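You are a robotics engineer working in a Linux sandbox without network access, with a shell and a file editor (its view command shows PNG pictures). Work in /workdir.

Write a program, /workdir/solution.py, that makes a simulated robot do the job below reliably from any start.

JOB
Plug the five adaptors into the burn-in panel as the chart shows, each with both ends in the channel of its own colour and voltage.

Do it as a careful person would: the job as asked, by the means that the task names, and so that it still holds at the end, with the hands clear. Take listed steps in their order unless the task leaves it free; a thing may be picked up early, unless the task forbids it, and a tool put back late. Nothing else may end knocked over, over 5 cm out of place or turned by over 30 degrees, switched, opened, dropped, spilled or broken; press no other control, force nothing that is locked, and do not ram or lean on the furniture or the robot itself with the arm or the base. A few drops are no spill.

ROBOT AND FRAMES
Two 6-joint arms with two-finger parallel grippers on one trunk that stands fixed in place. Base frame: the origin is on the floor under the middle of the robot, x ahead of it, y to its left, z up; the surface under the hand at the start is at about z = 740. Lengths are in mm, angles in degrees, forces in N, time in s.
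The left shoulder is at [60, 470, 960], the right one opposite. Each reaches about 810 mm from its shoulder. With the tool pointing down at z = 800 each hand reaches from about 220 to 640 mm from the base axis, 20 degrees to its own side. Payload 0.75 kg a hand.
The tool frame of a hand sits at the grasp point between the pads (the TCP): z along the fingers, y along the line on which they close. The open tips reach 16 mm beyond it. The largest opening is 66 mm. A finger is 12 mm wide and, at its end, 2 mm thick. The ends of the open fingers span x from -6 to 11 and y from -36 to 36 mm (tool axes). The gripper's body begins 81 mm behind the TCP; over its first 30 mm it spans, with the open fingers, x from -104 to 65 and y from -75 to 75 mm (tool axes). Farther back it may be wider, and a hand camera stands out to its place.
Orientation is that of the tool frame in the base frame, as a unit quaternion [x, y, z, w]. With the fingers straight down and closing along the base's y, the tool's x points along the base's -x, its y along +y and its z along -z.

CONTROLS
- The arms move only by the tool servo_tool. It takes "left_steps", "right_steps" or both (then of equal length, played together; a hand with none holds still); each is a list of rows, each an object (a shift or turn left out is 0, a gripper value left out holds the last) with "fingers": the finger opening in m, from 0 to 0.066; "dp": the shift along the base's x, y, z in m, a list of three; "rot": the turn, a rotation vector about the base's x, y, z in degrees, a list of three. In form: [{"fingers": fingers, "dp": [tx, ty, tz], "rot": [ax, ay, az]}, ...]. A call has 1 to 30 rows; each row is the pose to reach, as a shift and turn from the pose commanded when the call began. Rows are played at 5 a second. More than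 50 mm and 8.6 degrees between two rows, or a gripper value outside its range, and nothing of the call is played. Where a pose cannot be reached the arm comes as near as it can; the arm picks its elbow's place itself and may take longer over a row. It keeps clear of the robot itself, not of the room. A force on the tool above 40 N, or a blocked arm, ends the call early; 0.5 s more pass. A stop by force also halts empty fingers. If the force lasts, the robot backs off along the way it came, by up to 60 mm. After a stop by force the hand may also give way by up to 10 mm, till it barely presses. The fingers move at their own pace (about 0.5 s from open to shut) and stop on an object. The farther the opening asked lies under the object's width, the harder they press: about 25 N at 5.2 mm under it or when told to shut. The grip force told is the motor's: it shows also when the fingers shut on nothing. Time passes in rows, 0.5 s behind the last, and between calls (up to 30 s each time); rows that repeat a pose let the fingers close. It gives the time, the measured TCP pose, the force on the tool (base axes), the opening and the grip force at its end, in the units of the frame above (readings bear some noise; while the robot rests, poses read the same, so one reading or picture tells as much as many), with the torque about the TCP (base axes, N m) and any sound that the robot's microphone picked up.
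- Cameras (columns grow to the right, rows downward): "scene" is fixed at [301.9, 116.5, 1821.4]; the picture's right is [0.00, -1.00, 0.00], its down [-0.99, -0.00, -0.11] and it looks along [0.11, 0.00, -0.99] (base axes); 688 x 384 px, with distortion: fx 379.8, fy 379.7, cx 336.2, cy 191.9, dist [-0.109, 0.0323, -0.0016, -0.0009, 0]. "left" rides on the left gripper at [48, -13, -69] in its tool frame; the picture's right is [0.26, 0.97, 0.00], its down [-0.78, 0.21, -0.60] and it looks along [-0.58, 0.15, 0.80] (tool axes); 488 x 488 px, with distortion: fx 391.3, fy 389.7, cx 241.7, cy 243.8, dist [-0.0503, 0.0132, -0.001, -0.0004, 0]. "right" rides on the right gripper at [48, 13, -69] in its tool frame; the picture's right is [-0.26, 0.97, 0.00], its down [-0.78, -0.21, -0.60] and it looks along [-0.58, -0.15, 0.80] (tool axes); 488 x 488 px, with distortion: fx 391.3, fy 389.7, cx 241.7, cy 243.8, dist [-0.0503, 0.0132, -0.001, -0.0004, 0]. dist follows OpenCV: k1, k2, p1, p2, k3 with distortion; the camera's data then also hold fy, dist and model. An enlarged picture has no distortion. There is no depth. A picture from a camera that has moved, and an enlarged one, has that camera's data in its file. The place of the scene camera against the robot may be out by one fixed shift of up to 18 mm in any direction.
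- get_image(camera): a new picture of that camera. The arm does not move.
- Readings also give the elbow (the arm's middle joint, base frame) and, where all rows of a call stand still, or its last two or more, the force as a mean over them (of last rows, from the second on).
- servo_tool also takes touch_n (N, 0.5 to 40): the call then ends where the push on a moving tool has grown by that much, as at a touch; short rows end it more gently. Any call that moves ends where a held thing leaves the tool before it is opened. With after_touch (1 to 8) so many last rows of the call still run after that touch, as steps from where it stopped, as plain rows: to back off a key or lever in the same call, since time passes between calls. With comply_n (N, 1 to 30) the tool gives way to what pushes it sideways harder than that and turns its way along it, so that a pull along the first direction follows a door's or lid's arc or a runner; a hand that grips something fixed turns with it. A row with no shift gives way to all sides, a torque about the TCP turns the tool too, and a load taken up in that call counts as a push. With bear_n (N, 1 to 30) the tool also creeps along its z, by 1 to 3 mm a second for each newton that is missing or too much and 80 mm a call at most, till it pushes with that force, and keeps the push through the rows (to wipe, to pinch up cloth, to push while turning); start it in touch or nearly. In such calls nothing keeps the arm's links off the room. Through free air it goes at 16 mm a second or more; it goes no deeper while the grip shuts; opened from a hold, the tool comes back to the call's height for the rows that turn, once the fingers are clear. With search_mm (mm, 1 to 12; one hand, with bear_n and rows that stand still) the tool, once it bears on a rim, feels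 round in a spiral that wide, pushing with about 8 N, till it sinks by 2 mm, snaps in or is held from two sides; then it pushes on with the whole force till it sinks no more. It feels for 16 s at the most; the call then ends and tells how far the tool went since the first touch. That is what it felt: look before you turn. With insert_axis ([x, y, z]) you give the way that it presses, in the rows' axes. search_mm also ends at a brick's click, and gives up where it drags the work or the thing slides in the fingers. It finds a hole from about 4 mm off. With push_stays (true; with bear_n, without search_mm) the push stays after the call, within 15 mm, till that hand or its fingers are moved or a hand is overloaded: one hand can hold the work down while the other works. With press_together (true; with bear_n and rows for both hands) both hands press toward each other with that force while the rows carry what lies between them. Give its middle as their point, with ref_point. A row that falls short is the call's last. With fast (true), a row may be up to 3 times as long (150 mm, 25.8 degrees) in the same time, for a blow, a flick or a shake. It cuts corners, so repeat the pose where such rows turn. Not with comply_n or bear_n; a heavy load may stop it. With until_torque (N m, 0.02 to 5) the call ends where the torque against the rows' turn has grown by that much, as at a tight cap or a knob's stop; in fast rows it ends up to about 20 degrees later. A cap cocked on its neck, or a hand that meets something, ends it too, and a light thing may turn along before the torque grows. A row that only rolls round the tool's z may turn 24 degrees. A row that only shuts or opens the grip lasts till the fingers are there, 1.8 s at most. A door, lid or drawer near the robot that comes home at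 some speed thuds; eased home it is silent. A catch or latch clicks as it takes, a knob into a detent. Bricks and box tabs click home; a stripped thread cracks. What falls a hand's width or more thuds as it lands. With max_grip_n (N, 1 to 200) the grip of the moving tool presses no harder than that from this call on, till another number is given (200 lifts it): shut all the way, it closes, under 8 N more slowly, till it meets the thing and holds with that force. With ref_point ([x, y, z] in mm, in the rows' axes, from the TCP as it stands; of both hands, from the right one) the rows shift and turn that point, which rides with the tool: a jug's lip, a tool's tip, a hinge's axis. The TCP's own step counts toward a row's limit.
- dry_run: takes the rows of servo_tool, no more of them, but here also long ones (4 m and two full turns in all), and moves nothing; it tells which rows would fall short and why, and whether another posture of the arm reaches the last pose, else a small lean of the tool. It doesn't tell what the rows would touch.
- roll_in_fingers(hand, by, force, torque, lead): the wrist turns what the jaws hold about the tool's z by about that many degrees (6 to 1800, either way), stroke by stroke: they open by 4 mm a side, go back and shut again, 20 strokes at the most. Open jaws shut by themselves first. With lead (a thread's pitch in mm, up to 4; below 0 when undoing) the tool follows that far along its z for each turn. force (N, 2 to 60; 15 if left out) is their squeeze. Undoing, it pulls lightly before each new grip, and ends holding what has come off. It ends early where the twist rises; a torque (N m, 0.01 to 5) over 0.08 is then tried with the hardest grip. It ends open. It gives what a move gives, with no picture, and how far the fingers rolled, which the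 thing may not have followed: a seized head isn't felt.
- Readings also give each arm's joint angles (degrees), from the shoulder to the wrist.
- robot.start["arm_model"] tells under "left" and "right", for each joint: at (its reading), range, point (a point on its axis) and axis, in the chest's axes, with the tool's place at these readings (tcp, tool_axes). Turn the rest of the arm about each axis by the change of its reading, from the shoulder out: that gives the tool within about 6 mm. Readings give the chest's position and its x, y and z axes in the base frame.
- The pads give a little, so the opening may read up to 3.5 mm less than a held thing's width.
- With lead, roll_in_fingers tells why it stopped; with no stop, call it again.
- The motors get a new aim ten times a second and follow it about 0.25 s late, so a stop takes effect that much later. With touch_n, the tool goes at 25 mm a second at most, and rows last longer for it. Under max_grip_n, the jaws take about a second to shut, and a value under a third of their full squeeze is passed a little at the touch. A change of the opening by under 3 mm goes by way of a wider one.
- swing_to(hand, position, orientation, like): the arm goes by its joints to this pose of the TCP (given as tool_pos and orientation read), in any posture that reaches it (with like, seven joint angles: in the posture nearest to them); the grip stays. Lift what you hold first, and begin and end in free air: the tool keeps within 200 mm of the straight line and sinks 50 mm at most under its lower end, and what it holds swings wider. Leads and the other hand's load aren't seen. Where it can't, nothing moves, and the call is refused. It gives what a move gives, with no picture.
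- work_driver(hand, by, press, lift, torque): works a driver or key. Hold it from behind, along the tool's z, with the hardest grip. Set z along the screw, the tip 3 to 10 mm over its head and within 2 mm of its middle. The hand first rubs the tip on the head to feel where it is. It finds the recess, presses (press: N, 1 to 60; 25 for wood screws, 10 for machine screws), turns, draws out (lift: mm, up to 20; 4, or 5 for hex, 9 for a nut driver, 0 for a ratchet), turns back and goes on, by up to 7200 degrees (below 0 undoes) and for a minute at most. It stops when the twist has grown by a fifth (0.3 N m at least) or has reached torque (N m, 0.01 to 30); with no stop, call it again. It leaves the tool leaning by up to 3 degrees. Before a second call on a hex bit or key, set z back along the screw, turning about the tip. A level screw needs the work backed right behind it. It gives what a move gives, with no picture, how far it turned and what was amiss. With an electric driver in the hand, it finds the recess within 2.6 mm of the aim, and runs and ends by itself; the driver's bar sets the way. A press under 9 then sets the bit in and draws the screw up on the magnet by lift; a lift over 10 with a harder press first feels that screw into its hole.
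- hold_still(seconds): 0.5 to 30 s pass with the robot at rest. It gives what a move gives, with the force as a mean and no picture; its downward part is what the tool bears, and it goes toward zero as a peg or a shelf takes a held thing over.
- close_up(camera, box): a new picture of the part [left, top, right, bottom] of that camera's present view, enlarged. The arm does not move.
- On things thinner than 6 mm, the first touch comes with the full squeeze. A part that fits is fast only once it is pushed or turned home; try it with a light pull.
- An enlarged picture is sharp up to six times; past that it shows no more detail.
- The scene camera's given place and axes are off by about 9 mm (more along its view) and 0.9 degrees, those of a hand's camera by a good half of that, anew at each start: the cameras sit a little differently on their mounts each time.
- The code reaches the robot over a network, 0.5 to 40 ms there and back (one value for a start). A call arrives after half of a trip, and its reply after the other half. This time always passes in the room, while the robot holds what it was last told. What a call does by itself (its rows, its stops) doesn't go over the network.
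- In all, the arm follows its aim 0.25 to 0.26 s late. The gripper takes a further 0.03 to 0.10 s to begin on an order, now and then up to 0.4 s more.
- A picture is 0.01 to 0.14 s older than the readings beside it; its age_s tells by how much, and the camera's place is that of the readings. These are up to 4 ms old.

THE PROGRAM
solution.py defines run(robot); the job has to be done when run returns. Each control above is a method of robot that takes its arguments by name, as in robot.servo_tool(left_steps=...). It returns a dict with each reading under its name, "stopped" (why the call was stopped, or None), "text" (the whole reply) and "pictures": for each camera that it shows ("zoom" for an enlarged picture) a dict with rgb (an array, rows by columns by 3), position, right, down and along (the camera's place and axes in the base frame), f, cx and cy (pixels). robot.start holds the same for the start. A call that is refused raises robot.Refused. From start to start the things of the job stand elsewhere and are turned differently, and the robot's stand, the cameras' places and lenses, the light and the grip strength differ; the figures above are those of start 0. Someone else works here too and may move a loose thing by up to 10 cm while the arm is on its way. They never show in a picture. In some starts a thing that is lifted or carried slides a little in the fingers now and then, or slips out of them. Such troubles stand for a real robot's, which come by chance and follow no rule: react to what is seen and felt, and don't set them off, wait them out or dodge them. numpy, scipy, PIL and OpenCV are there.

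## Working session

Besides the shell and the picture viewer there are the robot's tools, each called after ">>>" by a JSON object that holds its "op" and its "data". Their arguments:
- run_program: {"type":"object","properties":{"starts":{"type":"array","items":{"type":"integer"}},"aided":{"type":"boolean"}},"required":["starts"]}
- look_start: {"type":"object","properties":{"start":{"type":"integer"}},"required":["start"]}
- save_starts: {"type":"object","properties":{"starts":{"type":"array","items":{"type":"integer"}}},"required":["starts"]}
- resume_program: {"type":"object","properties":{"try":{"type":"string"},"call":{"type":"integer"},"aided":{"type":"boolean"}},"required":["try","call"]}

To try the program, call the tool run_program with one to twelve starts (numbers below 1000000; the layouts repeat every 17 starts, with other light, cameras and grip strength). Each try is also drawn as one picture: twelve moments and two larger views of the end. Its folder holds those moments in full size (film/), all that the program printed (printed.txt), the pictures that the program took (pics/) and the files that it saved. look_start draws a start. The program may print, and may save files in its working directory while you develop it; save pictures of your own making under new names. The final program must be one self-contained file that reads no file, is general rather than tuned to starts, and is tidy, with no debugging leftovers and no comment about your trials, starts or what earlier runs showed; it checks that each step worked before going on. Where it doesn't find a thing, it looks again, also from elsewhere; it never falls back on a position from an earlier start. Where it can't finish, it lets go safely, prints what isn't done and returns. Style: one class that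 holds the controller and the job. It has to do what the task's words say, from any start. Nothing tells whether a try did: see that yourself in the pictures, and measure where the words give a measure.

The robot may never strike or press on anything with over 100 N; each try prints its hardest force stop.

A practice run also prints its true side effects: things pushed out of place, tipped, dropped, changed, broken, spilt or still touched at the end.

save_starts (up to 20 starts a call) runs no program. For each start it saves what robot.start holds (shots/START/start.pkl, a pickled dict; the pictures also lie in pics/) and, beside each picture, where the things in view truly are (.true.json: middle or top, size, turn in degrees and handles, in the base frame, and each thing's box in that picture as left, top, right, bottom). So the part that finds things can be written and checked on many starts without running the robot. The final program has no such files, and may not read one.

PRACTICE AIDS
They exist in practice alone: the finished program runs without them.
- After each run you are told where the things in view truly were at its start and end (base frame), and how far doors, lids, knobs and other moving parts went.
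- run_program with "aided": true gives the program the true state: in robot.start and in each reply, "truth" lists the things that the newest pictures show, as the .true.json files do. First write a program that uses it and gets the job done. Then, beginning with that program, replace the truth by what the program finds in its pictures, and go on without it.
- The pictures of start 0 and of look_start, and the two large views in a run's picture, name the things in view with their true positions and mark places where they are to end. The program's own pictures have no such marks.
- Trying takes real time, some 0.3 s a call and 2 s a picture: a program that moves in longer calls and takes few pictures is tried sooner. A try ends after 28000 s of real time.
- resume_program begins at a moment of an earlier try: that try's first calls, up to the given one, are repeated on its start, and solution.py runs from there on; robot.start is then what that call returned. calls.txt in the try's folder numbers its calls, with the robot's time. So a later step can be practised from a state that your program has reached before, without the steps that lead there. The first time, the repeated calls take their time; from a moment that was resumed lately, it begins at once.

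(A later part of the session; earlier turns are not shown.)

```bash
cd /workdir/dev; cp core.py core_v11rims.py; cp job.py job_v11rims.py; cp core_v10.py core.py; cp job_v10.py job.py; cat core.py job.py > ../solution.py; python lint.py; sed -n 1,400p core.py
```

```text
undefined set()
no attr set()
unused {'__init__', '_'}
"""Plugs the five adaptors into the burn-in panel, each with both ends in its own channel.

All places are in the panel's frame (mm): the origin lies on the table under the middle of its
face, x points into it, y to the left, z up.  The hand cameras measure where they are from the
print on that face, and where the fingers and plugs are from their outlines.
"""
from collections import namedtuple
from itertools import permutations, product
from types import SimpleNamespace

import cv2
import numpy as np
from numpy.linalg import inv, norm
from scipy.ndimage import gaussian_filter1d
from scipy.sparse import diags
from scipy.sparse.csgraph import dijkstra
from scipy.spatial.transform import Rotation

HANDS = ("left", "right")
COLOURS = ("white", "blue", "black", "yellow", "red")      # 5, 9, 12, 15 and 24 V, from the left
CHANNEL_PITCH, SOCKET_HEIGHT, PANEL_HEIGHT, PANEL_HALF_WIDTH = 124.0, 54.6, 133.0, 312.0
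BOLD, FAINT, THIN = range(3)                               # the print has bold edges, faint edges and thin lines

# A plug's frame lies in the middle of its body's front face, with x along the pins.
Shape = namedtuple("Shape", "length half_width half_height chamfer pins socket grip_back grip_down")
SHAPES = {"mains": Shape(42.0, 16.0, 12.0, 1.5, 16.0, 30.0, 22.0, 4.0),
          "load": Shape(28.0, 6.4, 6.4, 1.0, 10.0, -30.0, 14.0, 2.5)}
LEAD_LENGTH = 410.0
TABLE_LIGHT = 0.45                                         # against the bare face of the panel

# A part of the table: how far it reaches ahead of a point x, y and to its left, seen along yaw.
Area = namedtuple("Area", "y x yaw ahead left", defaults=(-110, 0, (-120, 40), (-120, 120)))

# A hand's frame has the tool's axes and lies between the finger tips.
TIPS = np.array([2.3, 0.0, 17.5])
JOINTS = [0, 1, 3, 4, 5, 6]
STICK_BAND = np.radians([0.33, 0.0, 0.2, 0.1, 0.08, 0.08])         # how far a sliding joint trails its aim,
LOAD_BAND = np.radians([0.0, 0.15, 0.11, 0.1, 0.1, 0.0]) / 100     # and farther for each mm of gravity's lever
STIFFNESS = np.array([172e3, 172e3, 166e3, 57e3, 57e3, 57e3])      # N mm per radian
STRAIGHT_ELBOW, LEAST_ELBOW = 11.2, 25.0                           # the elbow's readings, in degrees
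OPEN, PINCH, FINGER_PLAY = 66.0, 22.0, 8.0
CRUISE = 92.0                                                      # finger tips above all plugs and leads
SURVEY = (230, 80, -70, -180, -310)                                # the y of views that show the whole bench
BACK_VIEW = (-255, 205, -16)                                       # x, z and tilt of a view of its near half
ROUNDS, TRIES = 4, 6                                               # the tries are at each plug, in each round
MAP_X, MAP_Y = np.arange(-380, 0, 1.0), np.arange(-480, 480, 1.0)
MAP = MAP_X[:, None] + 1j * MAP_Y                                  # the points of the table, as x + iy


# ---------------------------------------------------------------- geometry

def frame(position=(0, 0, 0), rotation=np.eye(3)):
    pose = np.eye(4)
    pose[:3, :3], pose[:3, 3] = rotation, position
    return pose


def turn(degrees):
    return cv2.Rodrigues(np.radians(np.array(degrees, float)))[0]


def turn_of(rotation):
    return Rotation.from_matrix(rotation[:3, :3]).as_rotvec(degrees=True)


def twist(x):
    return frame(x[:3], turn(x[3:6]))


def carry(pose, points):
    return np.asarray(points, float) @ pose[:3, :3].T + pose[:3, 3]


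def ramp(x, zero, one):
    return np.clip((x - zero) / (one - zero), 0, 1)


def attitude(yaw, tilt):
    """The tool pointing down, leant by tilt so that the fingers point ahead, and turned by yaw."""
    return turn((0, 0, yaw)) @ turn((0, -tilt, 0)) @ np.diag([-1.0, 1.0, -1.0])


def heading(pose):
    """The yaw of a hand."""
    return np.degrees(np.arctan2(-pose[0, 1], pose[1, 1]))


def socket_pose(colour, kind):
    return frame((0, lane(colour) + SHAPES[kind].socket, SOCKET_HEIGHT))


def angles_of(pose):
    """Yaw, pitch and roll."""
    return np.degrees([np.arctan2(pose[1, 0], pose[0, 0]), -np.arcsin(pose[2, 0]), np.arctan2(pose[2, 1], pose[2, 2])])


def rolled(pose, degrees):
    return pose @ frame(rotation=turn((degrees, 0, 0)))


def middle_of(kind, pose):
    return carry(pose, (-SHAPES[kind].length / 2, 0, 0))


def tail_of(kind, pose):
    """Where the lead leaves a plug's sleeve, as x + iy."""
    return complex(*carry(pose, (-SHAPES[kind].length - 12, 0, 0))[:2])


def lying(kind, x, y, yaw, pitch=0, roll=0, lift=0):
    """The frame of a plug that lies on the table with the middle of its body at x, y."""
    pose = rolled(frame((x, y, 0), turn((0, 0, yaw)) @ turn((0, pitch, 0))), roll) @ frame((SHAPES[kind].length / 2, 0, 0))
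    return frame((0, 0, lift - carry(pose, SOLIDS[kind])[:, 2].min())) @ pose


def righted(kind, pose):
    """The same plug with a roll from -45 to 135 degrees: an adaptor fits either way up, a barrel at any roll."""
    roll = angles_of(pose)[2]
    return rolled(pose, -roll if kind == "load" else -180 * ((roll + 45) // 180))


def on_its_side(pose):
    return angles_of(pose)[2] > 45


def holds_on(kind, place, tilt):
    """The ways to hold a plug that lies so, each with its cost, as the hand's frame in the plug's.
    Those near this tilt are best; the steep ones are for a plug that lies near the robot."""
    shape, across = SHAPES[kind], rolled(np.eye(4), -90 * on_its_side(place))
    ways = [(abs(other - tilt) / 12, other) for other in range(12, 43, 3)] + [(4 - other / 8, other) for other in (4, -4, -12)]
    return [(cost, across @ frame((-shape.grip_back, 0, -shape.grip_down), attitude(0, other))) for cost, other in sorted(ways)]


def width_in(kind, hold):
    """How wide a plug is between fingers that hold it so."""
    return 2 * (SHAPES[kind].half_width if abs(hold[1, 1]) > 0.7 else SHAPES[kind].half_height)


def off_the_table(pose, opening):
    """The hand's pose, raised as far as the open fingers need."""
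    return frame((0, 0, max(0, 0.5 - carry(pose, np.vstack(finger_solids(opening)))[:, 2].min()))) @ pose


def lane(colour):
    """The y of the middle of a channel, along which its lead hangs once it is plugged in."""
    return (2 - COLOURS.index(colour)) * CHANNEL_PITCH


def box(xs, ys, zs):
    return np.array([[x, y, z] for x in xs for y in ys for z in zs], float)


def plug_solid(shape, radius=4.0):
    arc = np.radians(np.arange(0, 91, 18))
    rings = ((0, shape.chamfer), (-shape.chamfer, 0), (shape.chamfer - shape.length, 0), (-shape.length, shape.chamfer))
    return np.vstack([np.c_[0 * arc + x, sy * (shape.half_width - radius + (radius - inset) * np.cos(arc)),
                            sz * (shape.half_height - radius + (radius - inset) * np.sin(arc))]
                      for x, inset in rings for sy in (-1, 1) for sz in (-1, 1)])


def sleeve_solid(shape):
    """The black cone from which the lead comes, its wide end first."""
    arc = np.arange(16) * np.pi / 8
    return np.vstack([np.c_[0 * arc - shape.length - back, radius * np.cos(arc), radius * np.sin(arc) - 0.35]
                      for back, radius in ((0, 3.85), (10, 2.6))])


def finger_solids(opening, length=35.0):
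    return [np.array([[x, side * (opening / 2 + y), -d] for d in (0, length)
                      for y, flare in ((0.29 + 0.076 * d, 0.31), (2.07 + 0.38 * d, 0.22))
                      for x in (-5.05 - 0.31 * d, 5.05 + flare * d)]) for side in (-1, 1)]


def panel_print():
    """Points on the edges of the print: place, direction (the dark side to its left), and sort."""
    rows = []

    def line(start, end, count, sort=BOLD):
        start, way = np.array(start, float), np.subtract(end, start)
        rows.extend([*(start + way * (i + 0.5) / count), *(way / norm(way)), sort] for i in range(count))

    def rectangle(y0, y1, z0, z1, corner, across, upright, sort=BOLD):
        line((y0 + corner, z0), (y1 - corner, z0), across, sort)
        line((y1, z0 + corner), (y1, z1 - corner), upright, sort)
        line((y1 - corner, z1), (y0 + corner, z1), across, sort)
        line((y0, z1 - corner), (y0, z0 + corner), upright, sort)

    for colour in COLOURS:
        _, y, z = socket_pose(colour, "mains")[:3, 3]
        rectangle(y - 19.15, y + 18.85, z - 16.9, z + 17.1, 3, 8, 8, THIN)                          # the mains plate
        rectangle(y - 5.0, y + 25.1, z + 34.1, z + 53.3, 1.5, 6, 4, THIN if colour == "white" else BOLD)    # the swatch
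        for slot in (y - 6.35, y + 6.35):
            rectangle(slot - 1.6, slot + 1.6, z - 4, z + 4, 0.8, 1, 3)
        _, y, z = socket_pose(colour, "load")[:3, 3]
        rows.extend([y + 8.9 * np.cos(a), z + 0.3 + 8.9 * np.sin(a), -np.sin(a), np.cos(a), BOLD]
                    for a in np.arange(20) * np.pi / 10)
        y = lane(colour)
        rectangle(y + 59.1, y - 59.1, 14, 86, 0, 0, 10, FAINT)                                      # the channel's sides
        for right, left in ((40.3, 48.65), (28.5, 30.1), (19.8, 26.75), (-14.75, -13.0), (-40.4, -38.6)):
            rectangle(y + right, y + left, 21.5, 26, 0, 0, 2)                                       # MAINS, LOAD
        y -= 27.8 if colour in COLOURS[:2] else 36.1
        for start, end, count in (((3.05, 91), (8.55, 106), 4), ((-8.55, 106), (-3.05, 91), 4),     # the V
                                  ((4.3, 106), (2.15, 99), 2), ((-2.15, 99), (-4.3, 106), 2)):
            line(np.add(start, (y, 0)), np.add(end, (y, 0)), count)
    line((-308, SOCKET_HEIGHT + 61.3), (308, SOCKET_HEIGHT + 61.3), 80)
    line((308, SOCKET_HEIGHT - 52.5), (-308, SOCKET_HEIGHT - 52.5), 60)
    rows = np.array(rows, float)
    return np.c_[0 * rows[:, 0], rows[:, :2]], np.c_[0 * rows[:, 0], rows[:, 2:4]], rows[:, 4]


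SOLIDS = {kind: plug_solid(shape) for kind, shape in SHAPES.items()}
SLEEVES = {kind: sleeve_solid(shape) for kind, shape in SHAPES.items()}
PRINT_POINTS, PRINT_WAYS, PRINT_SORTS = panel_print()
GRIPPER_BODY = np.vstack([box(np.linspace(-102, -40, 8), (-22, 22), [-98]), box([-20], (-75, 75), [-80]), box([65], (-25, 25), [-90]),
                          *(box([-7.5 - 0.31 * d], (-20, 20), [-d]) for d in (70, 78, 90))])     # and the fingers' roots
PANEL_SOLID = box((0, 120), np.linspace(-1, 1, 65) * (PANEL_HALF_WIDTH + 4), (0, PANEL_HEIGHT))


def rows_along(path, pace):
    """Rows for servo_tool that go straight from pose to pose of the path, at about pace mm a row."""
    legs = [(start, end[:3, 3] - start[:3, 3], turn_of(end @ inv(start))) for start, end in zip(path, path[1:])]
    counts = np.array([max(norm(shift) / pace, norm(rotation) / 6, 0.1) for _, shift, rotation in legs])
    counts = np.ceil(counts * min(1, (30 - len(legs)) / counts.sum())).astype(int)
    return [{"dp": ((start[:3, 3] + shift * i / count - path[0][:3, 3]) / 1000).tolist(),
             "rot": turn_of(turn(rotation * i / count) @ start[:3, :3] @ path[0][:3, :3].T).tolist()}
            for (start, shift, rotation), count in zip(legs, counts) for i in range(1, count + 1)]


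def wrist_bend(joints):
    """By how many degrees the wrist is bent down from the line of the forearm.  It locks when straight."""
    return np.degrees(joints[4]) * np.cos(joints[3])


def joint_step(jacobian, start, end):
    """The small turn of the joints that takes the tool from one pose to another, and how far that is."""
    weight = np.array([1, 1, 1, 200, 200, 200.0])
    way, jacobian = weight * np.r_[(end - start)[:3, 3], np.radians(turn_of(end @ inv(start)))], jacobian * weight[:, None]
    return np.linalg.solve(jacobian.T @ jacobian + 10 * np.eye(6), jacobian.T @ way), norm(way)


def adjust(residuals, x, sigma, scale, rounds=4):
    """Robust least squares, with a prior of spread sigma round zero; gives x, residuals, covariance."""
    x, sigma = np.array(x, float), np.array(sigma, float)
    for _ in range(rounds):
        r = residuals(x)
        jacobian = np.array([(residuals(x + 0.01 * e) - r) * 100 for e in np.eye(len(x))]).T
        weight = 1 / (1 + (r / scale) ** 2) ** 2 / scale ** 2
        hessian = jacobian.T @ (jacobian * weight[:, None]) + np.diag(sigma ** -2.0)
        x = x - np.linalg.solve(hessian, jacobian.T @ (weight * r) + x / sigma ** 2)
    return x, residuals(x), inv(hessian)


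# ---------------------------------------------------------------- pictures

def make_view(picture):
    """A picture without distortion, with its lens and the camera's pose as the arm reads it."""
    lens = np.array([[picture["f"], 0, picture["cx"]], [0, picture.get("fy", picture["f"]), picture["cy"]], [0, 0, 1.0]])
    rgb = np.asarray(picture["rgb"])
    if picture.get("dist") is not None:
        maps = cv2.initUndistortRectifyMap(lens, np.array(picture["dist"], float), None, lens, rgb.shape[1::-1], cv2.CV_32FC1)
        rgb = cv2.remap(rgb, *maps, cv2.INTER_CUBIC, borderMode=cv2.BORDER_REPLICATE)
    axes = Rotation.from_matrix(np.array([picture["right"], picture["down"], picture["along"]]).T).as_matrix()
    return SimpleNamespace(rgb=rgb.astype(np.float32), dim=rgb.min(2).astype(np.float32), lens=lens,
                           read=frame(picture["position"], axes), hidden=np.zeros(rgb.shape[:2], np.uint8))


def pixels(view, to_camera, points):
    seen = carry(to_camera, points)
    return seen[..., :2] / np.maximum(seen[..., 2:], 5.0) * np.diag(view.lens)[:2] + view.lens[:2, 2]


def sample(image, uv):
    uv = uv.astype(np.float32)
    if uv.ndim == 2:
        return sample(image, uv[None])[0] if len(uv) else image[0, :0]
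    return cv2.remap(image, uv[..., 0], uv[..., 1], cv2.INTER_LINEAR, borderMode=cv2.BORDER_REPLICATE)


def within(view, uv, margin=3):
    return ((uv > margin) & (uv < np.array(view.dim.shape[::-1]) - 1 - margin)).all(-1)


def cover(view, solids, grow):
    """The mask of what convex solids, each given with its pose in the camera, hide."""
    mask = np.zeros(view.dim.shape, np.uint8)
    for to_camera, corners in solids:
        corners = corners[carry(to_camera, corners)[:, 2] > 5]
        if len(corners):
            cv2.fillConvexPoly(mask, cv2.convexHull(np.clip(pixels(view, to_camera, corners), -9999, 9999).astype(np.int32)), 1)
    return cv2.dilate(mask, np.ones((2 * grow + 1,) * 2, np.uint8))


def profiles(image, uv, normals, reach):
    steps = np.arange(-reach, reach + 0.1, 0.5)
    rays = uv[:, None] + steps[None, :, None] * normals[:, None]
    return steps, sum(sample(image, rays + k * (normals[:, ::-1] * [1, -1])[:, None]) for k in (-1, 0, 1)) / 3


def peaks(steps, score):
    at, rows = np.clip(score.argmax(1), 1, len(steps) - 2), np.arange(len(score))
    before, top, after = score[rows, at - 1], score[rows, at], score[rows, at + 1]
    shift = 0.25 * np.clip((before - after) / np.minimum(before - 2 * top + after, -1e-9), -1, 1)
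    return steps[at] + shift, np.where((top >= before) & (top >= after), top, 0)


def panel_grey(view, camera):
    """The colour of the bare face of the panel in this picture, or None where too little shows."""
    points = np.vstack([carry(socket_pose(colour, "mains"), box([0], (-25, -30, -35, -40, -75, -80, -85), (-38, -10, 0, 16, 22)))
                        for colour in COLOURS])
    uv = pixels(view, inv(camera), points)
    colours = sample(view.rgb, uv)[within(view, uv) & (sample(view.hidden, uv) == 0)]
    if len(colours) < 6:
        return None
    return np.median(colours[colours.sum(1) > 0.7 * np.percentile(colours.sum(1), 80)], 0)


def balance(view, grey):
    """Takes out the colour cast, and gives each pixel its tint: redness, blueness and light."""
    view.colour = (cv2.GaussianBlur(view.rgb, (0, 0), 0.7) / grey).astype(np.float32)
    (red, green, blue), total = cv2.split(view.colour), view.colour.sum(2) + 0.03
    view.tints = np.dstack([(red - green) / total, (blue - green) / total, total / 3])


def balance_by_table(view, grey):
    """Like balance, for a picture without the panel: the table tells how bright it is."""
    balance(view, grey)
    bare = likeness(view.tints, "table") > 0.8
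    if bare.mean() > 0.1:
        balance(view, grey * np.median(view.tints[bare, 2]) / TABLE_LIGHT)


def likeness(tints, colour):
    """How far each pixel has this colour, from 0 to 1."""
    a, b, light = cv2.split(tints)
    if colour == "blue":
        return ramp(b, 0.04, 0.15) * ramp(a, 0.05, 0)
    if colour == "yellow":
        return ramp(b, -0.1, -0.2) * ramp(a, -0.06, 0.03)
    if colour == "red":
        return ramp(a, 0.1, 0.25) * ramp(b, -0.2, -0.13)
    if colour == "table":
        return ramp(a, -0.05, -0.1) * ramp(b, 0.06, 0.01) * ramp(b, -0.2, -0.14)
    grey = ramp(a, -0.11, -0.04) * ramp(a, 0.12, 0.07) * ramp(b, -0.12, -0.07) * ramp(b, 0.13, 0.08)
    return grey * ramp(light, *{"white": (0.5, 0.7), "black": (0.6, 0.42), "black in glare": (0.9, 0.7)}[colour])


# ---------------------------------------------------------------- the panel in a picture

def print_edges(view, to_camera):
    """Which points of the print show, where, and the way from their dark to their light side."""
    uv = pixels(view, to_camera, PRINT_POINTS)
    shown = np.flatnonzero(within(view, uv) & (carry(to_camera, PRINT_POINTS)[:, 2] > 20) & (sample(view.hidden, uv) == 0))
    points, ways, uv = PRINT_POINTS[shown], PRINT_WAYS[shown], uv[shown]
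    along = pixels(view, to_camera, points + 0.1 * ways) - uv
    normals = along[:, ::-1] * [1, -1] / (norm(along, axis=1)[:, None] + 1e-9)
    outward = pixels(view, to_camera, points + 0.1 * np.cross(ways, [1, 0, 0])) - uv
    return shown, uv, normals * np.sign((outward * normals).sum(1))[:, None]


def print_marks(view, to_camera, reach):
    shown, uv, normals = print_edges(view, to_camera)
    if not len(shown):
        return PRINT_POINTS[:0], normals, uv, 0
    steps, light = profiles(view.dim, uv, normals, reach + 3)
    sort = PRINT_SORTS[shown]
    score = np.where(sort[:, None] == THIN, 40 * gaussian_filter1d(light, 2, order=2), 8 * gaussian_filter1d(light, 2, order=1))
    score *= np.exp(-0.3 * (steps / reach) ** 2) / (light.max(1, keepdims=True) + 10)
    offset, strength = peaks(steps[5:-5], score[:, 5:-5])
    found = strength > np.where(sort == BOLD, 0.12, 0.05)
    return PRINT_POINTS[shown][found], normals[found], (uv + normals * offset[:, None])[found], len(shown)


def track_panel(view, camera, sigma, reaches, start=np.zeros(6), pivot=(0, 0, 100)):
    """Fits the camera's pose to the print.  Gives the pose, how many points agree, and their share."""
    def moved(x):
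        return camera @ frame(pivot) @ twist(x) @ frame(np.negative(pivot))

    x = start
    for reach in reaches:
        points, normals, marks, shown = print_marks(view, inv(moved(x)), reach)
        if len(points) < 10:
            return SimpleNamespace(camera=camera, count=0, share=0.0, score=-np.inf)
        x, r, _ = adjust(lambda x: ((pixels(view, inv(moved(x)), points) - marks) * normals).sum(1), x, sigma, max(0.6, reach / 4))
    count = int((abs(r) < 1).sum())
    return SimpleNamespace(camera=moved(x), count=count, share=count / shown, score=count - 2 * (shown - count))


def match_panel(view, camera, shift, angle):
    """Like track_panel, for a pose that may be out by some shift (mm) and angle (degrees)."""
    sigma = [shift] * 3 + [angle] * 3
    best = track_panel(view, camera, sigma, (8, 6, 4, 3, 2))
    if best.share > 0.94:
        return best
    for aside in np.outer((1, -1, 2, -2), (0, 1, 0)) * min(shift, 4):
        fit = track_panel(view, frame(aside) @ camera, sigma, (8, 6, 4, 3, 2))
        best = fit if fit.score > best.score + 1 else best
    if best.share > 0.94:
        return best
    smooth = np.log(cv2.GaussianBlur(view.dim, (0, 0), 2.5) + 20)
    slope = np.dstack([cv2.Sobel(smooth, -1, 1, 0), cv2.Sobel(smooth, -1, 0, 1)]) * (view.hidden == 0)[..., None]
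```

```bash
cd /workdir/dev; sed -n 400,740p core.py
```

```text
    slope = np.dstack([cv2.Sobel(smooth, -1, 1, 0), cv2.Sobel(smooth, -1, 0, 1)]) * (view.hidden == 0)[..., None]
    span = min(60, 12 + 3 * shift + 8 * angle)
    shifts = box(*[np.arange(-span, span + 1, 2.5)] * 2, [0])[:, :2]
    for roll in (0, -1.2 * angle, 1.2 * angle):
        shown, uv, normals = print_edges(view, inv(camera @ twist([0, 0, 0, 0, 0, roll])))
        uv, normals = uv[PRINT_SORTS[shown] == BOLD], normals[PRINT_SORTS[shown] == BOLD]
        if len(uv) < 8:
            continue
        depth = np.median(carry(inv(camera), PRINT_POINTS[shown])[:, 2])
        score = np.clip((sample(slope, uv + shifts[:, None]) * normals).sum(2), -0.6, 0.6).sum(1)
        start = np.r_[-shifts[score.argmax()] * depth / view.lens[0, 0], 0, 0, 0, roll]
        for reaches in ((8, 6, 4, 3, 2), (16, 12, 9, 6, 4, 3, 2)):
            fit = track_panel(view, camera, sigma, reaches, start)
            best = fit if fit.score > best.score + 1 else best
        if best.share > 0.94:
            break
    return best


def channel_template(step):
    y, z = np.meshgrid(np.arange(32, -86, -step), np.arange(74, -32, -step))
    shade = np.full(y.shape, 0.8, np.float32)
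    shade[(abs(y) < 19) & (abs(z) < 17)] = 0.9
    shade[(abs(abs(y) - 6.35) < 1.6) & (abs(z) < 4)] = 0.1
    shade[(abs(y + 46) < 26) & (abs(z - 45) < 10)] = 0.6
    shade[(np.hypot(y + 60, z) < 8.9) | ((abs(y - 10) < 15) & (abs(z - 43.7) < 9.6)) | (z > 61.3)] = 0.2
    corners = np.array([[0, y[i, j], z[i, j]] for i, j in ((0, 0), (0, -1), (-1, -1), (-1, 0))])
    return cv2.GaussianBlur(shade, (0, 0), 1), corners


def swatches_agree(view, camera):
    """Whether the channels in view have the colours that the chart gives them."""
    grey = panel_grey(view, camera)
    if grey is None:
        return False
    balance(view, grey)
    verdicts = []
    for colour in COLOURS:
        uv = pixels(view, inv(camera) @ socket_pose(colour, "mains"), box([0], (0, 10, 20), (39, 44, 49)))
        if within(view, uv).all() and not sample(view.hidden, uv).any():
            verdicts.append(np.median(sample(likeness(view.tints, colour), uv)) > 0.5)
    return bool(verdicts) and all(verdicts)


def find_panel(view, step=1.5):
    """Finds the panel, upright somewhere ahead of the robot, with no earlier pose to go by."""
    template, corners = channel_template(step)
    rows, columns = template.shape
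    y, z = np.meshgrid(np.arange(560, -560, -step), np.arange(140, -140, -step))
    matches = []
    for distance in range(470, 650, 25):
        for roll in (-4, 0, 4):
            plane = carry(frame((distance, 100, 805), turn((roll, 0, 0))), np.dstack([0 * y, y, z]))
            uv = pixels(view, inv(view.read), plane)
            score = cv2.matchTemplate(cv2.GaussianBlur(sample(view.dim, uv), (0, 0), 1), template, cv2.TM_CCOEFF_NORMED)
            whole = cv2.erode(within(view, uv, 0).astype(np.uint8), np.ones(template.shape), anchor=(0, 0))
            score *= whole[:score.shape[0], :score.shape[1]]
            i, j = np.unravel_index(score.argmax(), score.shape)
            matches.append((score[i, j], plane[i, j], uv[[i, i, i + rows - 1, i + rows - 1], [j, j + columns - 1, j + columns - 1, j]]))
    best = None
    for _, place, uv in sorted(matches, key=lambda match: -match[0])[:3]:
        for colour in COLOURS:
            points = carry(socket_pose(colour, "mains"), corners)
            camera, middle = frame(points[0] - place) @ view.read, frame(points.mean(0))
            x, _, _ = adjust(lambda x: (pixels(view, inv(camera) @ middle @ twist(x) @ inv(middle), points) - uv).ravel(),
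                             np.zeros(6), [30, 30, 30, 4, 4, 4], 4)
            fit = track_panel(view, middle @ inv(twist(x)) @ inv(middle) @ camera, [20, 20, 20, 4, 4, 4],
                              (8, 8, 6, 5, 4, 3, 2), pivot=(0, 0, 250))
            if fit.count > (best.count if best else 80) and swatches_agree(view, fit.camera):
                best = fit
    return best


# ---------------------------------------------------------------- solids in a picture

def outline(view, to_camera, corners, gap=5.0):
    """Points on a convex solid's outline, their outward normals, and the corners they lie between."""
    uv = pixels(view, to_camera, corners)
    first = cv2.convexHull(uv.astype(np.float32), returnPoints=False).ravel()
    second = np.roll(first, -1)
    sides = uv[second] - uv[first]
    lengths = norm(sides, axis=1) + 1e-9
    normals = sides[:, ::-1] * [1, -1] / lengths[:, None]
    normals *= np.sign((normals * (uv[first] - uv[first].mean(0))).sum(1))[:, None]
    ends = np.r_[0, np.cumsum(lengths)]
    places = np.arange(gap / 2, min(ends[-1], 5000), gap)
    side = np.searchsorted(ends, places) - 1
    first, second, part = first[side], second[side], (places - ends[side]) / lengths[side]
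    depth = np.maximum(carry(to_camera, corners)[:, 2], 5)
    part = (part * depth[first] / (part * depth[first] + (1 - part) * depth[second]))[:, None]
    return corners[first] * (1 - part) + corners[second] * part, normals[side], np.minimum(first, second)


def outline_marks(view, uv, normals, like, reach):
    """Where, along each normal, the solid's colour ends; and whether it does."""
    steps, share = profiles(like, uv, normals, reach + 4)
    slope = norm(gaussian_filter1d(profiles(view.colour, uv, normals, reach + 4)[1], 1.5, axis=1, order=1), axis=2)
    drop = np.clip(share[:, :-10] - share[:, 10:], 0, 1)
    score = np.sqrt(slope[:, 5:-5] / (slope.max(1, keepdims=True) + 1e-6) * drop) * (drop > 0.3)
    offset, strength = peaks(steps[5:-5], score * np.exp(-0.25 * (steps[5:-5] / reach) ** 2))
    return uv + normals * offset[:, None], strength > 0.35


def fit_solids(view, placed, parts, sigma, reaches, hidden=None):
    """Fits the parameters x of placed(x), a pose in the camera, to the outlines of some solids.
    Each part is a solid, the likeness of its colour, and how many of its corners lie on sides that show."""
    x = np.zeros(len(sigma))
    for reach in reaches:
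        columns, whole = [], 0
        for solid, like, corners_used in parts:
            points, normals, corner = outline(view, placed(x), solid)
            uv = pixels(view, placed(x), points)
            whole += (corner < corners_used).sum()
            shown = within(view, uv, 5) & (corner < corners_used)
            if hidden is not None:
                shown &= sample(hidden, uv) == 0
            if shown.any():
                columns.append((points[shown], normals[shown], *outline_marks(view, uv[shown], normals[shown], like, reach)))
        if sum(len(column[0]) for column in columns) < 6:
            return SimpleNamespace(x=x, count=0, share=0.0, shown=0.0)
        points, normals, marks, found = map(np.concatenate, zip(*columns))
        points, normals, marks = points[found], normals[found], marks[found]
        x, r, _ = adjust(lambda x: ((pixels(view, placed(x), points) - marks) * normals).sum(1), x, sigma, max(0.8, reach / 3))
    count = int((abs(r) < 1.3).sum())
    return SimpleNamespace(x=x, count=count, share=count / len(found), shown=len(found) / whole)


def find_mount(view, rated):
    """The camera's pose on the hand, from the outline of the open fingers; None where that does not fit."""
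    black, solids = likeness(view.tints, "black"), finger_solids(OPEN)
    points, normals, corners = map(np.concatenate, zip(*(outline(view, inv(rated), solid) for solid in solids)))
    points, normals, shifts = points[corners < 4], normals[corners < 4], box(*[np.arange(-22, 23, 2)] * 3)
    uv = pixels(view, inv(rated), points - shifts[:, None])
    contrast = (sample(black, uv - 7 * normals) - sample(black, uv + 7 * normals)) * within(view, uv, 7)
    shift = shifts[contrast.sum(1).argmax()]

    def mounted(x):
        return frame(shift + x[:3]) @ rated @ frame(rotation=turn(x[3:]))

    fit = fit_solids(view, lambda x: inv(mounted(x)), [(solid, black, 4) for solid in solids],
                     [4, 4, 4, 0.3, 0.3, 0.3], (12, 8, 5, 3, 2))
    return mounted(fit.x) if fit.share > 0.66 else None


def table_pixels(view, xs, ys, z):
    x, y = np.meshgrid(xs, ys, indexing="ij")
    points = np.dstack([x, y, 0 * x + z])
    uv = pixels(view, inv(view.camera), points)
    return uv, within(view, uv, 0) & (carry(inv(view.camera), points)[..., 2] > 20)


def blind_to(view, colour):
    """Where a plug on the table cannot be made out.  Only the coloured ones show against the foot of the panel."""
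    if colour in ("white", "black"):
        return view.off_table
    return view.hidden | cover(view, [(inv(view.camera), PANEL_SOLID + [0, 0, SOCKET_HEIGHT])], 1)


def plug_candidates(view, plug):
    """Places and turns at which the colour's patch has the plug's outline, best first."""
    colour, kind = plug
    shape, eye = SHAPES[kind], view.camera[:3, 3]
    like = likeness(view.tints, "black in glare" if plug == ("black", "mains") else colour)
    height, free = shape.half_height, 1 - blind_to(view, colour).astype(np.float32)
    uv, shown = table_pixels(view, MAP_X[::2], MAP_Y[::2], height)
    patch = sample(like * free, uv) * shown
    blobs = cv2.GaussianBlur(patch, (0, 0), shape.half_width / 3.5) - 0.7 * cv2.GaussianBlur(patch, (0, 0), shape.half_width)
    tops = np.argwhere((blobs == cv2.dilate(blobs, np.ones((int(shape.half_width) | 1,) * 2))) & (blobs > 0.2))
    radius, play = int(0.8 * shape.length + 1.2 * height), 12
    grid = np.arange(-radius - play, radius + play + 1.0)
    found = []
    for i, j in tops[np.argsort(-blobs[tuple(tops.T)])][:12]:
        middle = np.array([MAP_X[2 * i], MAP_Y[2 * j]])
        uv, shown = table_pixels(view, middle[0] + grid, middle[1] + grid, height)
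        local = (sample(like, uv) - 0.5) * sample(free, uv) * shown
        best = (0,)
        for yaw in range(-90, 90, 10):
            corners = carry(lying(kind, *middle, yaw), SOLIDS[kind])
            shadow = (eye + (corners - eye) * (height - eye[2]) / (corners[:, 2:] - eye[2]))[:, :2] - middle + radius
            body = np.zeros((2 * radius + 1,) * 2, np.uint8)
            cv2.fillConvexPoly(body, cv2.convexHull(np.round(shadow[:, ::-1] * 8).astype(np.int32)), 1, shift=3)
            ring = cv2.dilate(body, np.ones((9, 9))) - body
            score = cv2.matchTemplate(local, (body / body.sum() - ring / max(ring.sum(), 1)).astype(np.float32), cv2.TM_CCORR)
            at = np.unravel_index(score.argmax(), score.shape)
            best = max(best, (score[at], *(middle + at - play), yaw))
        if best[0] > 0.5:
            found.append(best)
    return sorted(found, reverse=True)


def fit_plug(view, plug, posed, sigma, reaches, hidden):
    """Fits posed(x), a plug's pose, to its outline, which is sought within each reach (mm) in turn."""
    colour, kind = plug
    to_camera = inv(view.camera)
    scale = view.lens[0, 0] / norm(middle_of(kind, to_camera @ posed(np.zeros(6))))
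    parts = [(SOLIDS[kind], likeness(view.tints, colour), np.inf)]
    parts += [(SLEEVES[kind], likeness(view.tints, "black"), 16)] if colour != "black" else []
    fit = fit_solids(view, lambda x: to_camera @ posed(x), parts, sigma, [2 + reach * scale for reach in reaches], hidden)
    fit.pose = posed(fit.x)
    return fit


def fit_near(view, plug, poses, sigma, reaches, hidden):
    """The best fit of a plug that is shifted and turned, within sigma, from one of these poses."""
    middle = frame((-SHAPES[plug[1]].length / 2, 0, 0))
    if plug[1] == "load":
        poses, sigma = [rolled(pose, roll) for pose in poses for roll in (0, 45)], [*sigma[:3], 12, *sigma[4:]]
    fit = max((fit_plug(view, plug, lambda x: pose @ middle @ twist(x) @ inv(middle), sigma, reaches, hidden) for pose in poses),
              key=lambda fit: fit.count)
    fit.pose = righted(plug[1], fit.pose)
    return fit


def fit_lying(view, plug, pose):
    """Fits a plug on the table near this pose.  Its lead may have rolled it, and it may lie on a lead or a barrel."""
    kind, eye, blind = plug[1], view.camera[:3, 3], blind_to(view, plug[0])
    middle, (yaw, _, first) = middle_of(kind, pose), angles_of(pose)
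    doubt = 0.3 if view.anchored else 3
    guesses = [(0, 0, [5, 5, 10, 0.1, 12 if kind == "load" else 0.1, doubt])]
    guesses += [(roll, 0, [5, 5, 10, 4, 10, doubt + 0.7]) for roll in ((45, 0) if kind == "load" else (first, 90, 20, -20, 50, -50))]
    guesses += [(0, 8, [5, 5, 10, 15, 15, 4])] * (kind == "mains")
    best = None
    for roll, lift, sigma in guesses:
        x, y, _ = eye + (middle - eye) * (middle_of(kind, lying(kind, 0, 0, 0, 0, roll, lift))[2] - eye[2]) / (middle[2] - eye[2])
        fit = fit_plug(view, plug, lambda change: lying(kind, *(change + (x, y, yaw, 0, roll, lift))), sigma, (4, 2, 1, 0), blind)
        best = fit if best is None or fit.share > max(0.55, best.share + 0.08) else best
        if best.share > 0.78:
            break
    best.pose = righted(kind, best.pose)
    return best


def filled(view, plug, pose):
    """How much of the plug's outline at this pose has its colour."""
    inside = cover(view, [(inv(view.camera) @ pose, SOLIDS[plug[1]])], 0) > view.off_table
    return likeness(view.tints, plug[0])[inside].sum() / max(inside.sum(), 1)


def lead_cue(view, plug, pose):
    """How much the picture shows of a black sleeve and a lead behind the plug: 0 to 1, or None."""
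    colour, kind = plug
    shape, to_camera = SHAPES[kind], inv(view.camera) @ rolled(pose, -angles_of(pose)[2])
    hidden = view.off_table | cover(view, [(inv(view.camera) @ pose, SOLIDS[kind])], 1)
    fan = box([-1], np.linspace(-0.45, 0.45, 19), np.linspace(-0.3, 0, 3) * (kind == "mains"))
    shares = []
    for shade, distances, spread in (("black", (3, 5, 7), 0.3), (colour, (20, 24, 28, 32), 1)):
        uv = pixels(view, to_camera, np.array(distances)[:, None, None] * fan * [1, spread, spread] - [shape.length, 0, 0])
        shown = (within(view, uv) & (sample(hidden, uv) == 0)).mean(1) > 0.7
        shares.extend(sample(likeness(view.tints, shade), uv).max(1)[shown])
    return np.mean(shares) if len(shares) > 1 else None


def pin_cue(view, pose):
    """How much the picture shows of two pins before an adaptor: 0 to 1, and a half where they would be hidden."""
    to_camera = inv(view.camera) @ pose
    hidden = view.off_table | cover(view, [(to_camera, SOLIDS["mains"])], 1)
    uv = pixels(view, to_camera, box((7, 10, 13), (-6.35, 6.35), [0])[:, None] + box([0], np.linspace(-2, 2, 9), [0]))
    shown = (within(view, uv) & (sample(hidden, uv) == 0)).all(1)
    contrast = np.ptp(sample(likeness(view.tints, "table"), uv), axis=1)
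    return np.where(shown, ramp(contrast, 0.2, 0.7), 0.5).reshape(3, 2).mean(0).min()


def find_lying(view, plug, expected=None):
    """The best match for a plug that lies on the table, or None.  Less will do at an expected place."""
    kind, best = plug[1], None
    for score, x, y, yaw in plug_candidates(view, plug)[:3]:
        fit = fit_lying(view, plug, lying(kind, x, y, yaw))
        if fit.share < 0.6 and expected is not None and norm(middle_of(kind, expected)[:2] - (x, y)) < 20:
            fit = max(fit, fit_lying(view, plug, expected), key=lambda fit: fit.share)
        ways = (fit.pose, fit.pose @ frame((-SHAPES[kind].length, 0, 0), turn((0, 0, 180))))
        cues = [0.5 if cue is None else cue for cue in (lead_cue(view, plug, way) for way in ways)]
        pins = [pin_cue(view, way) if kind == "mains" else 0 for way in ways]
        way = np.argmax([cue + pin + 0.25 * pose[0, 0] for cue, pin, pose in zip(cues, pins, ways)])
        fit.pose = righted(kind, ways[way])
        fit.score = score + fit.share * min(1, 1.2 * fit.shown) + 0.5 * max(cues[way], pins[way])
        if expected is not None and norm((fit.pose - expected)[:2, 3]) < 15:
            fit.score += 0.45
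        if fit.score > (best.score if best else 1.76) and carry(fit.pose, SOLIDS[kind])[:, 0].max() < 4:
            best = fit
    return best


# ---------------------------------------------------------------- leads

def on_map(image, points):
    """What a map of the table holds at points given as x + iy."""
    return sample(image, np.stack([points.imag - MAP_Y[0], points.real - MAP_X[0]], -1))


def trace_lead(table, colour, start, goal):
    """The lead's course, as x + iy, from a point to a part of the map: the way that keeps best to its colour."""
    own = cv2.GaussianBlur(likeness(table, colour), (0, 0), 0.8)
    cost = (0.2 + 10 * (1 - own) ** 2 + 15 * likeness(table, "table") * (1 - own)).ravel()
    steps = {1: 1, len(MAP_Y): 1, len(MAP_Y) - 1: 2 ** 0.5, len(MAP_Y) + 1: 2 ** 0.5}
    graph = diags([(cost[step:] + cost[:-step]) * length for step, length in steps.items()], list(steps))
    first = abs(MAP - start).argmin()
    costs, before = dijkstra(graph, directed=False, indices=first, return_predecessors=True)
    cells = [np.where(goal.ravel(), costs, np.inf).argmin()]
    while cells[-1] != first:
        cells.append(before[cells[-1]])
    return gaussian_filter1d(MAP.ravel()[cells[::-1]], 3, mode="nearest")


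def crossings_of(table, colours, leads):
    """Where two leads cross: how far along each of them, and which of the two lies on top."""
    def straddles(lead, other):
        sides = ((other[None] - lead[:-1, None]) * np.diff(lead).conj()[:, None]).imag > 0
        return sides[:, 1:] != sides[:, :-1]

    along = np.argwhere(straddles(*leads) & straddles(*leads[::-1]).T)
    shares = [on_map(cv2.GaussianBlur(likeness(table, colour), (0, 0), 0.8), leads[0][along[:, 0]]) for colour in colours]
    return along, (shares[1] > shares[0]).astype(int)


def end_labels(along, tops):
    """Fox's colouring of two leads: a lead's label is mirrored in the other's wherever it passes under it.
    Gives the labels at the four ends.  The leads are unlinked if each has the same label at both its ends."""
    dips = [np.sort(along[tops != lead, lead]) for lead in (0, 1)]
    firsts, count = (0, len(dips[0]) + 1), len(tops)
    system = np.zeros((count + 2,) * 2)
    for row, (at, top) in enumerate(zip(along, tops)):
        over, under = (firsts[lead] + np.searchsorted(dips[lead], at[lead]) for lead in (top, 1 - top))
        system[row, [under, under + 1, over]] = 1, 1, -2
    system[[count, count + 1], firsts] = 1
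    return np.linalg.lstsq(system, np.eye(count + 2)[-1], rcond=None)[0][[0, firsts[1] - 1, firsts[1], -1]]


def link_after(labels, first, second):
    """How far two leads stay linked, their ends lying in a row with these labels, once the first end
    has been carried past the second, the second past the first, and both back to their places."""
    labels, side = list(labels), np.sign(second - first)
    for start, end in ((first, second), (second - side, second), (second - side, first)):
        step = 1 if end > start else -1
        for at in range(start, end, step):
            labels[at], labels[at + step] = 2 * labels[at] - labels[at + step], labels[at]
    return abs(labels[0] - labels[1])
```

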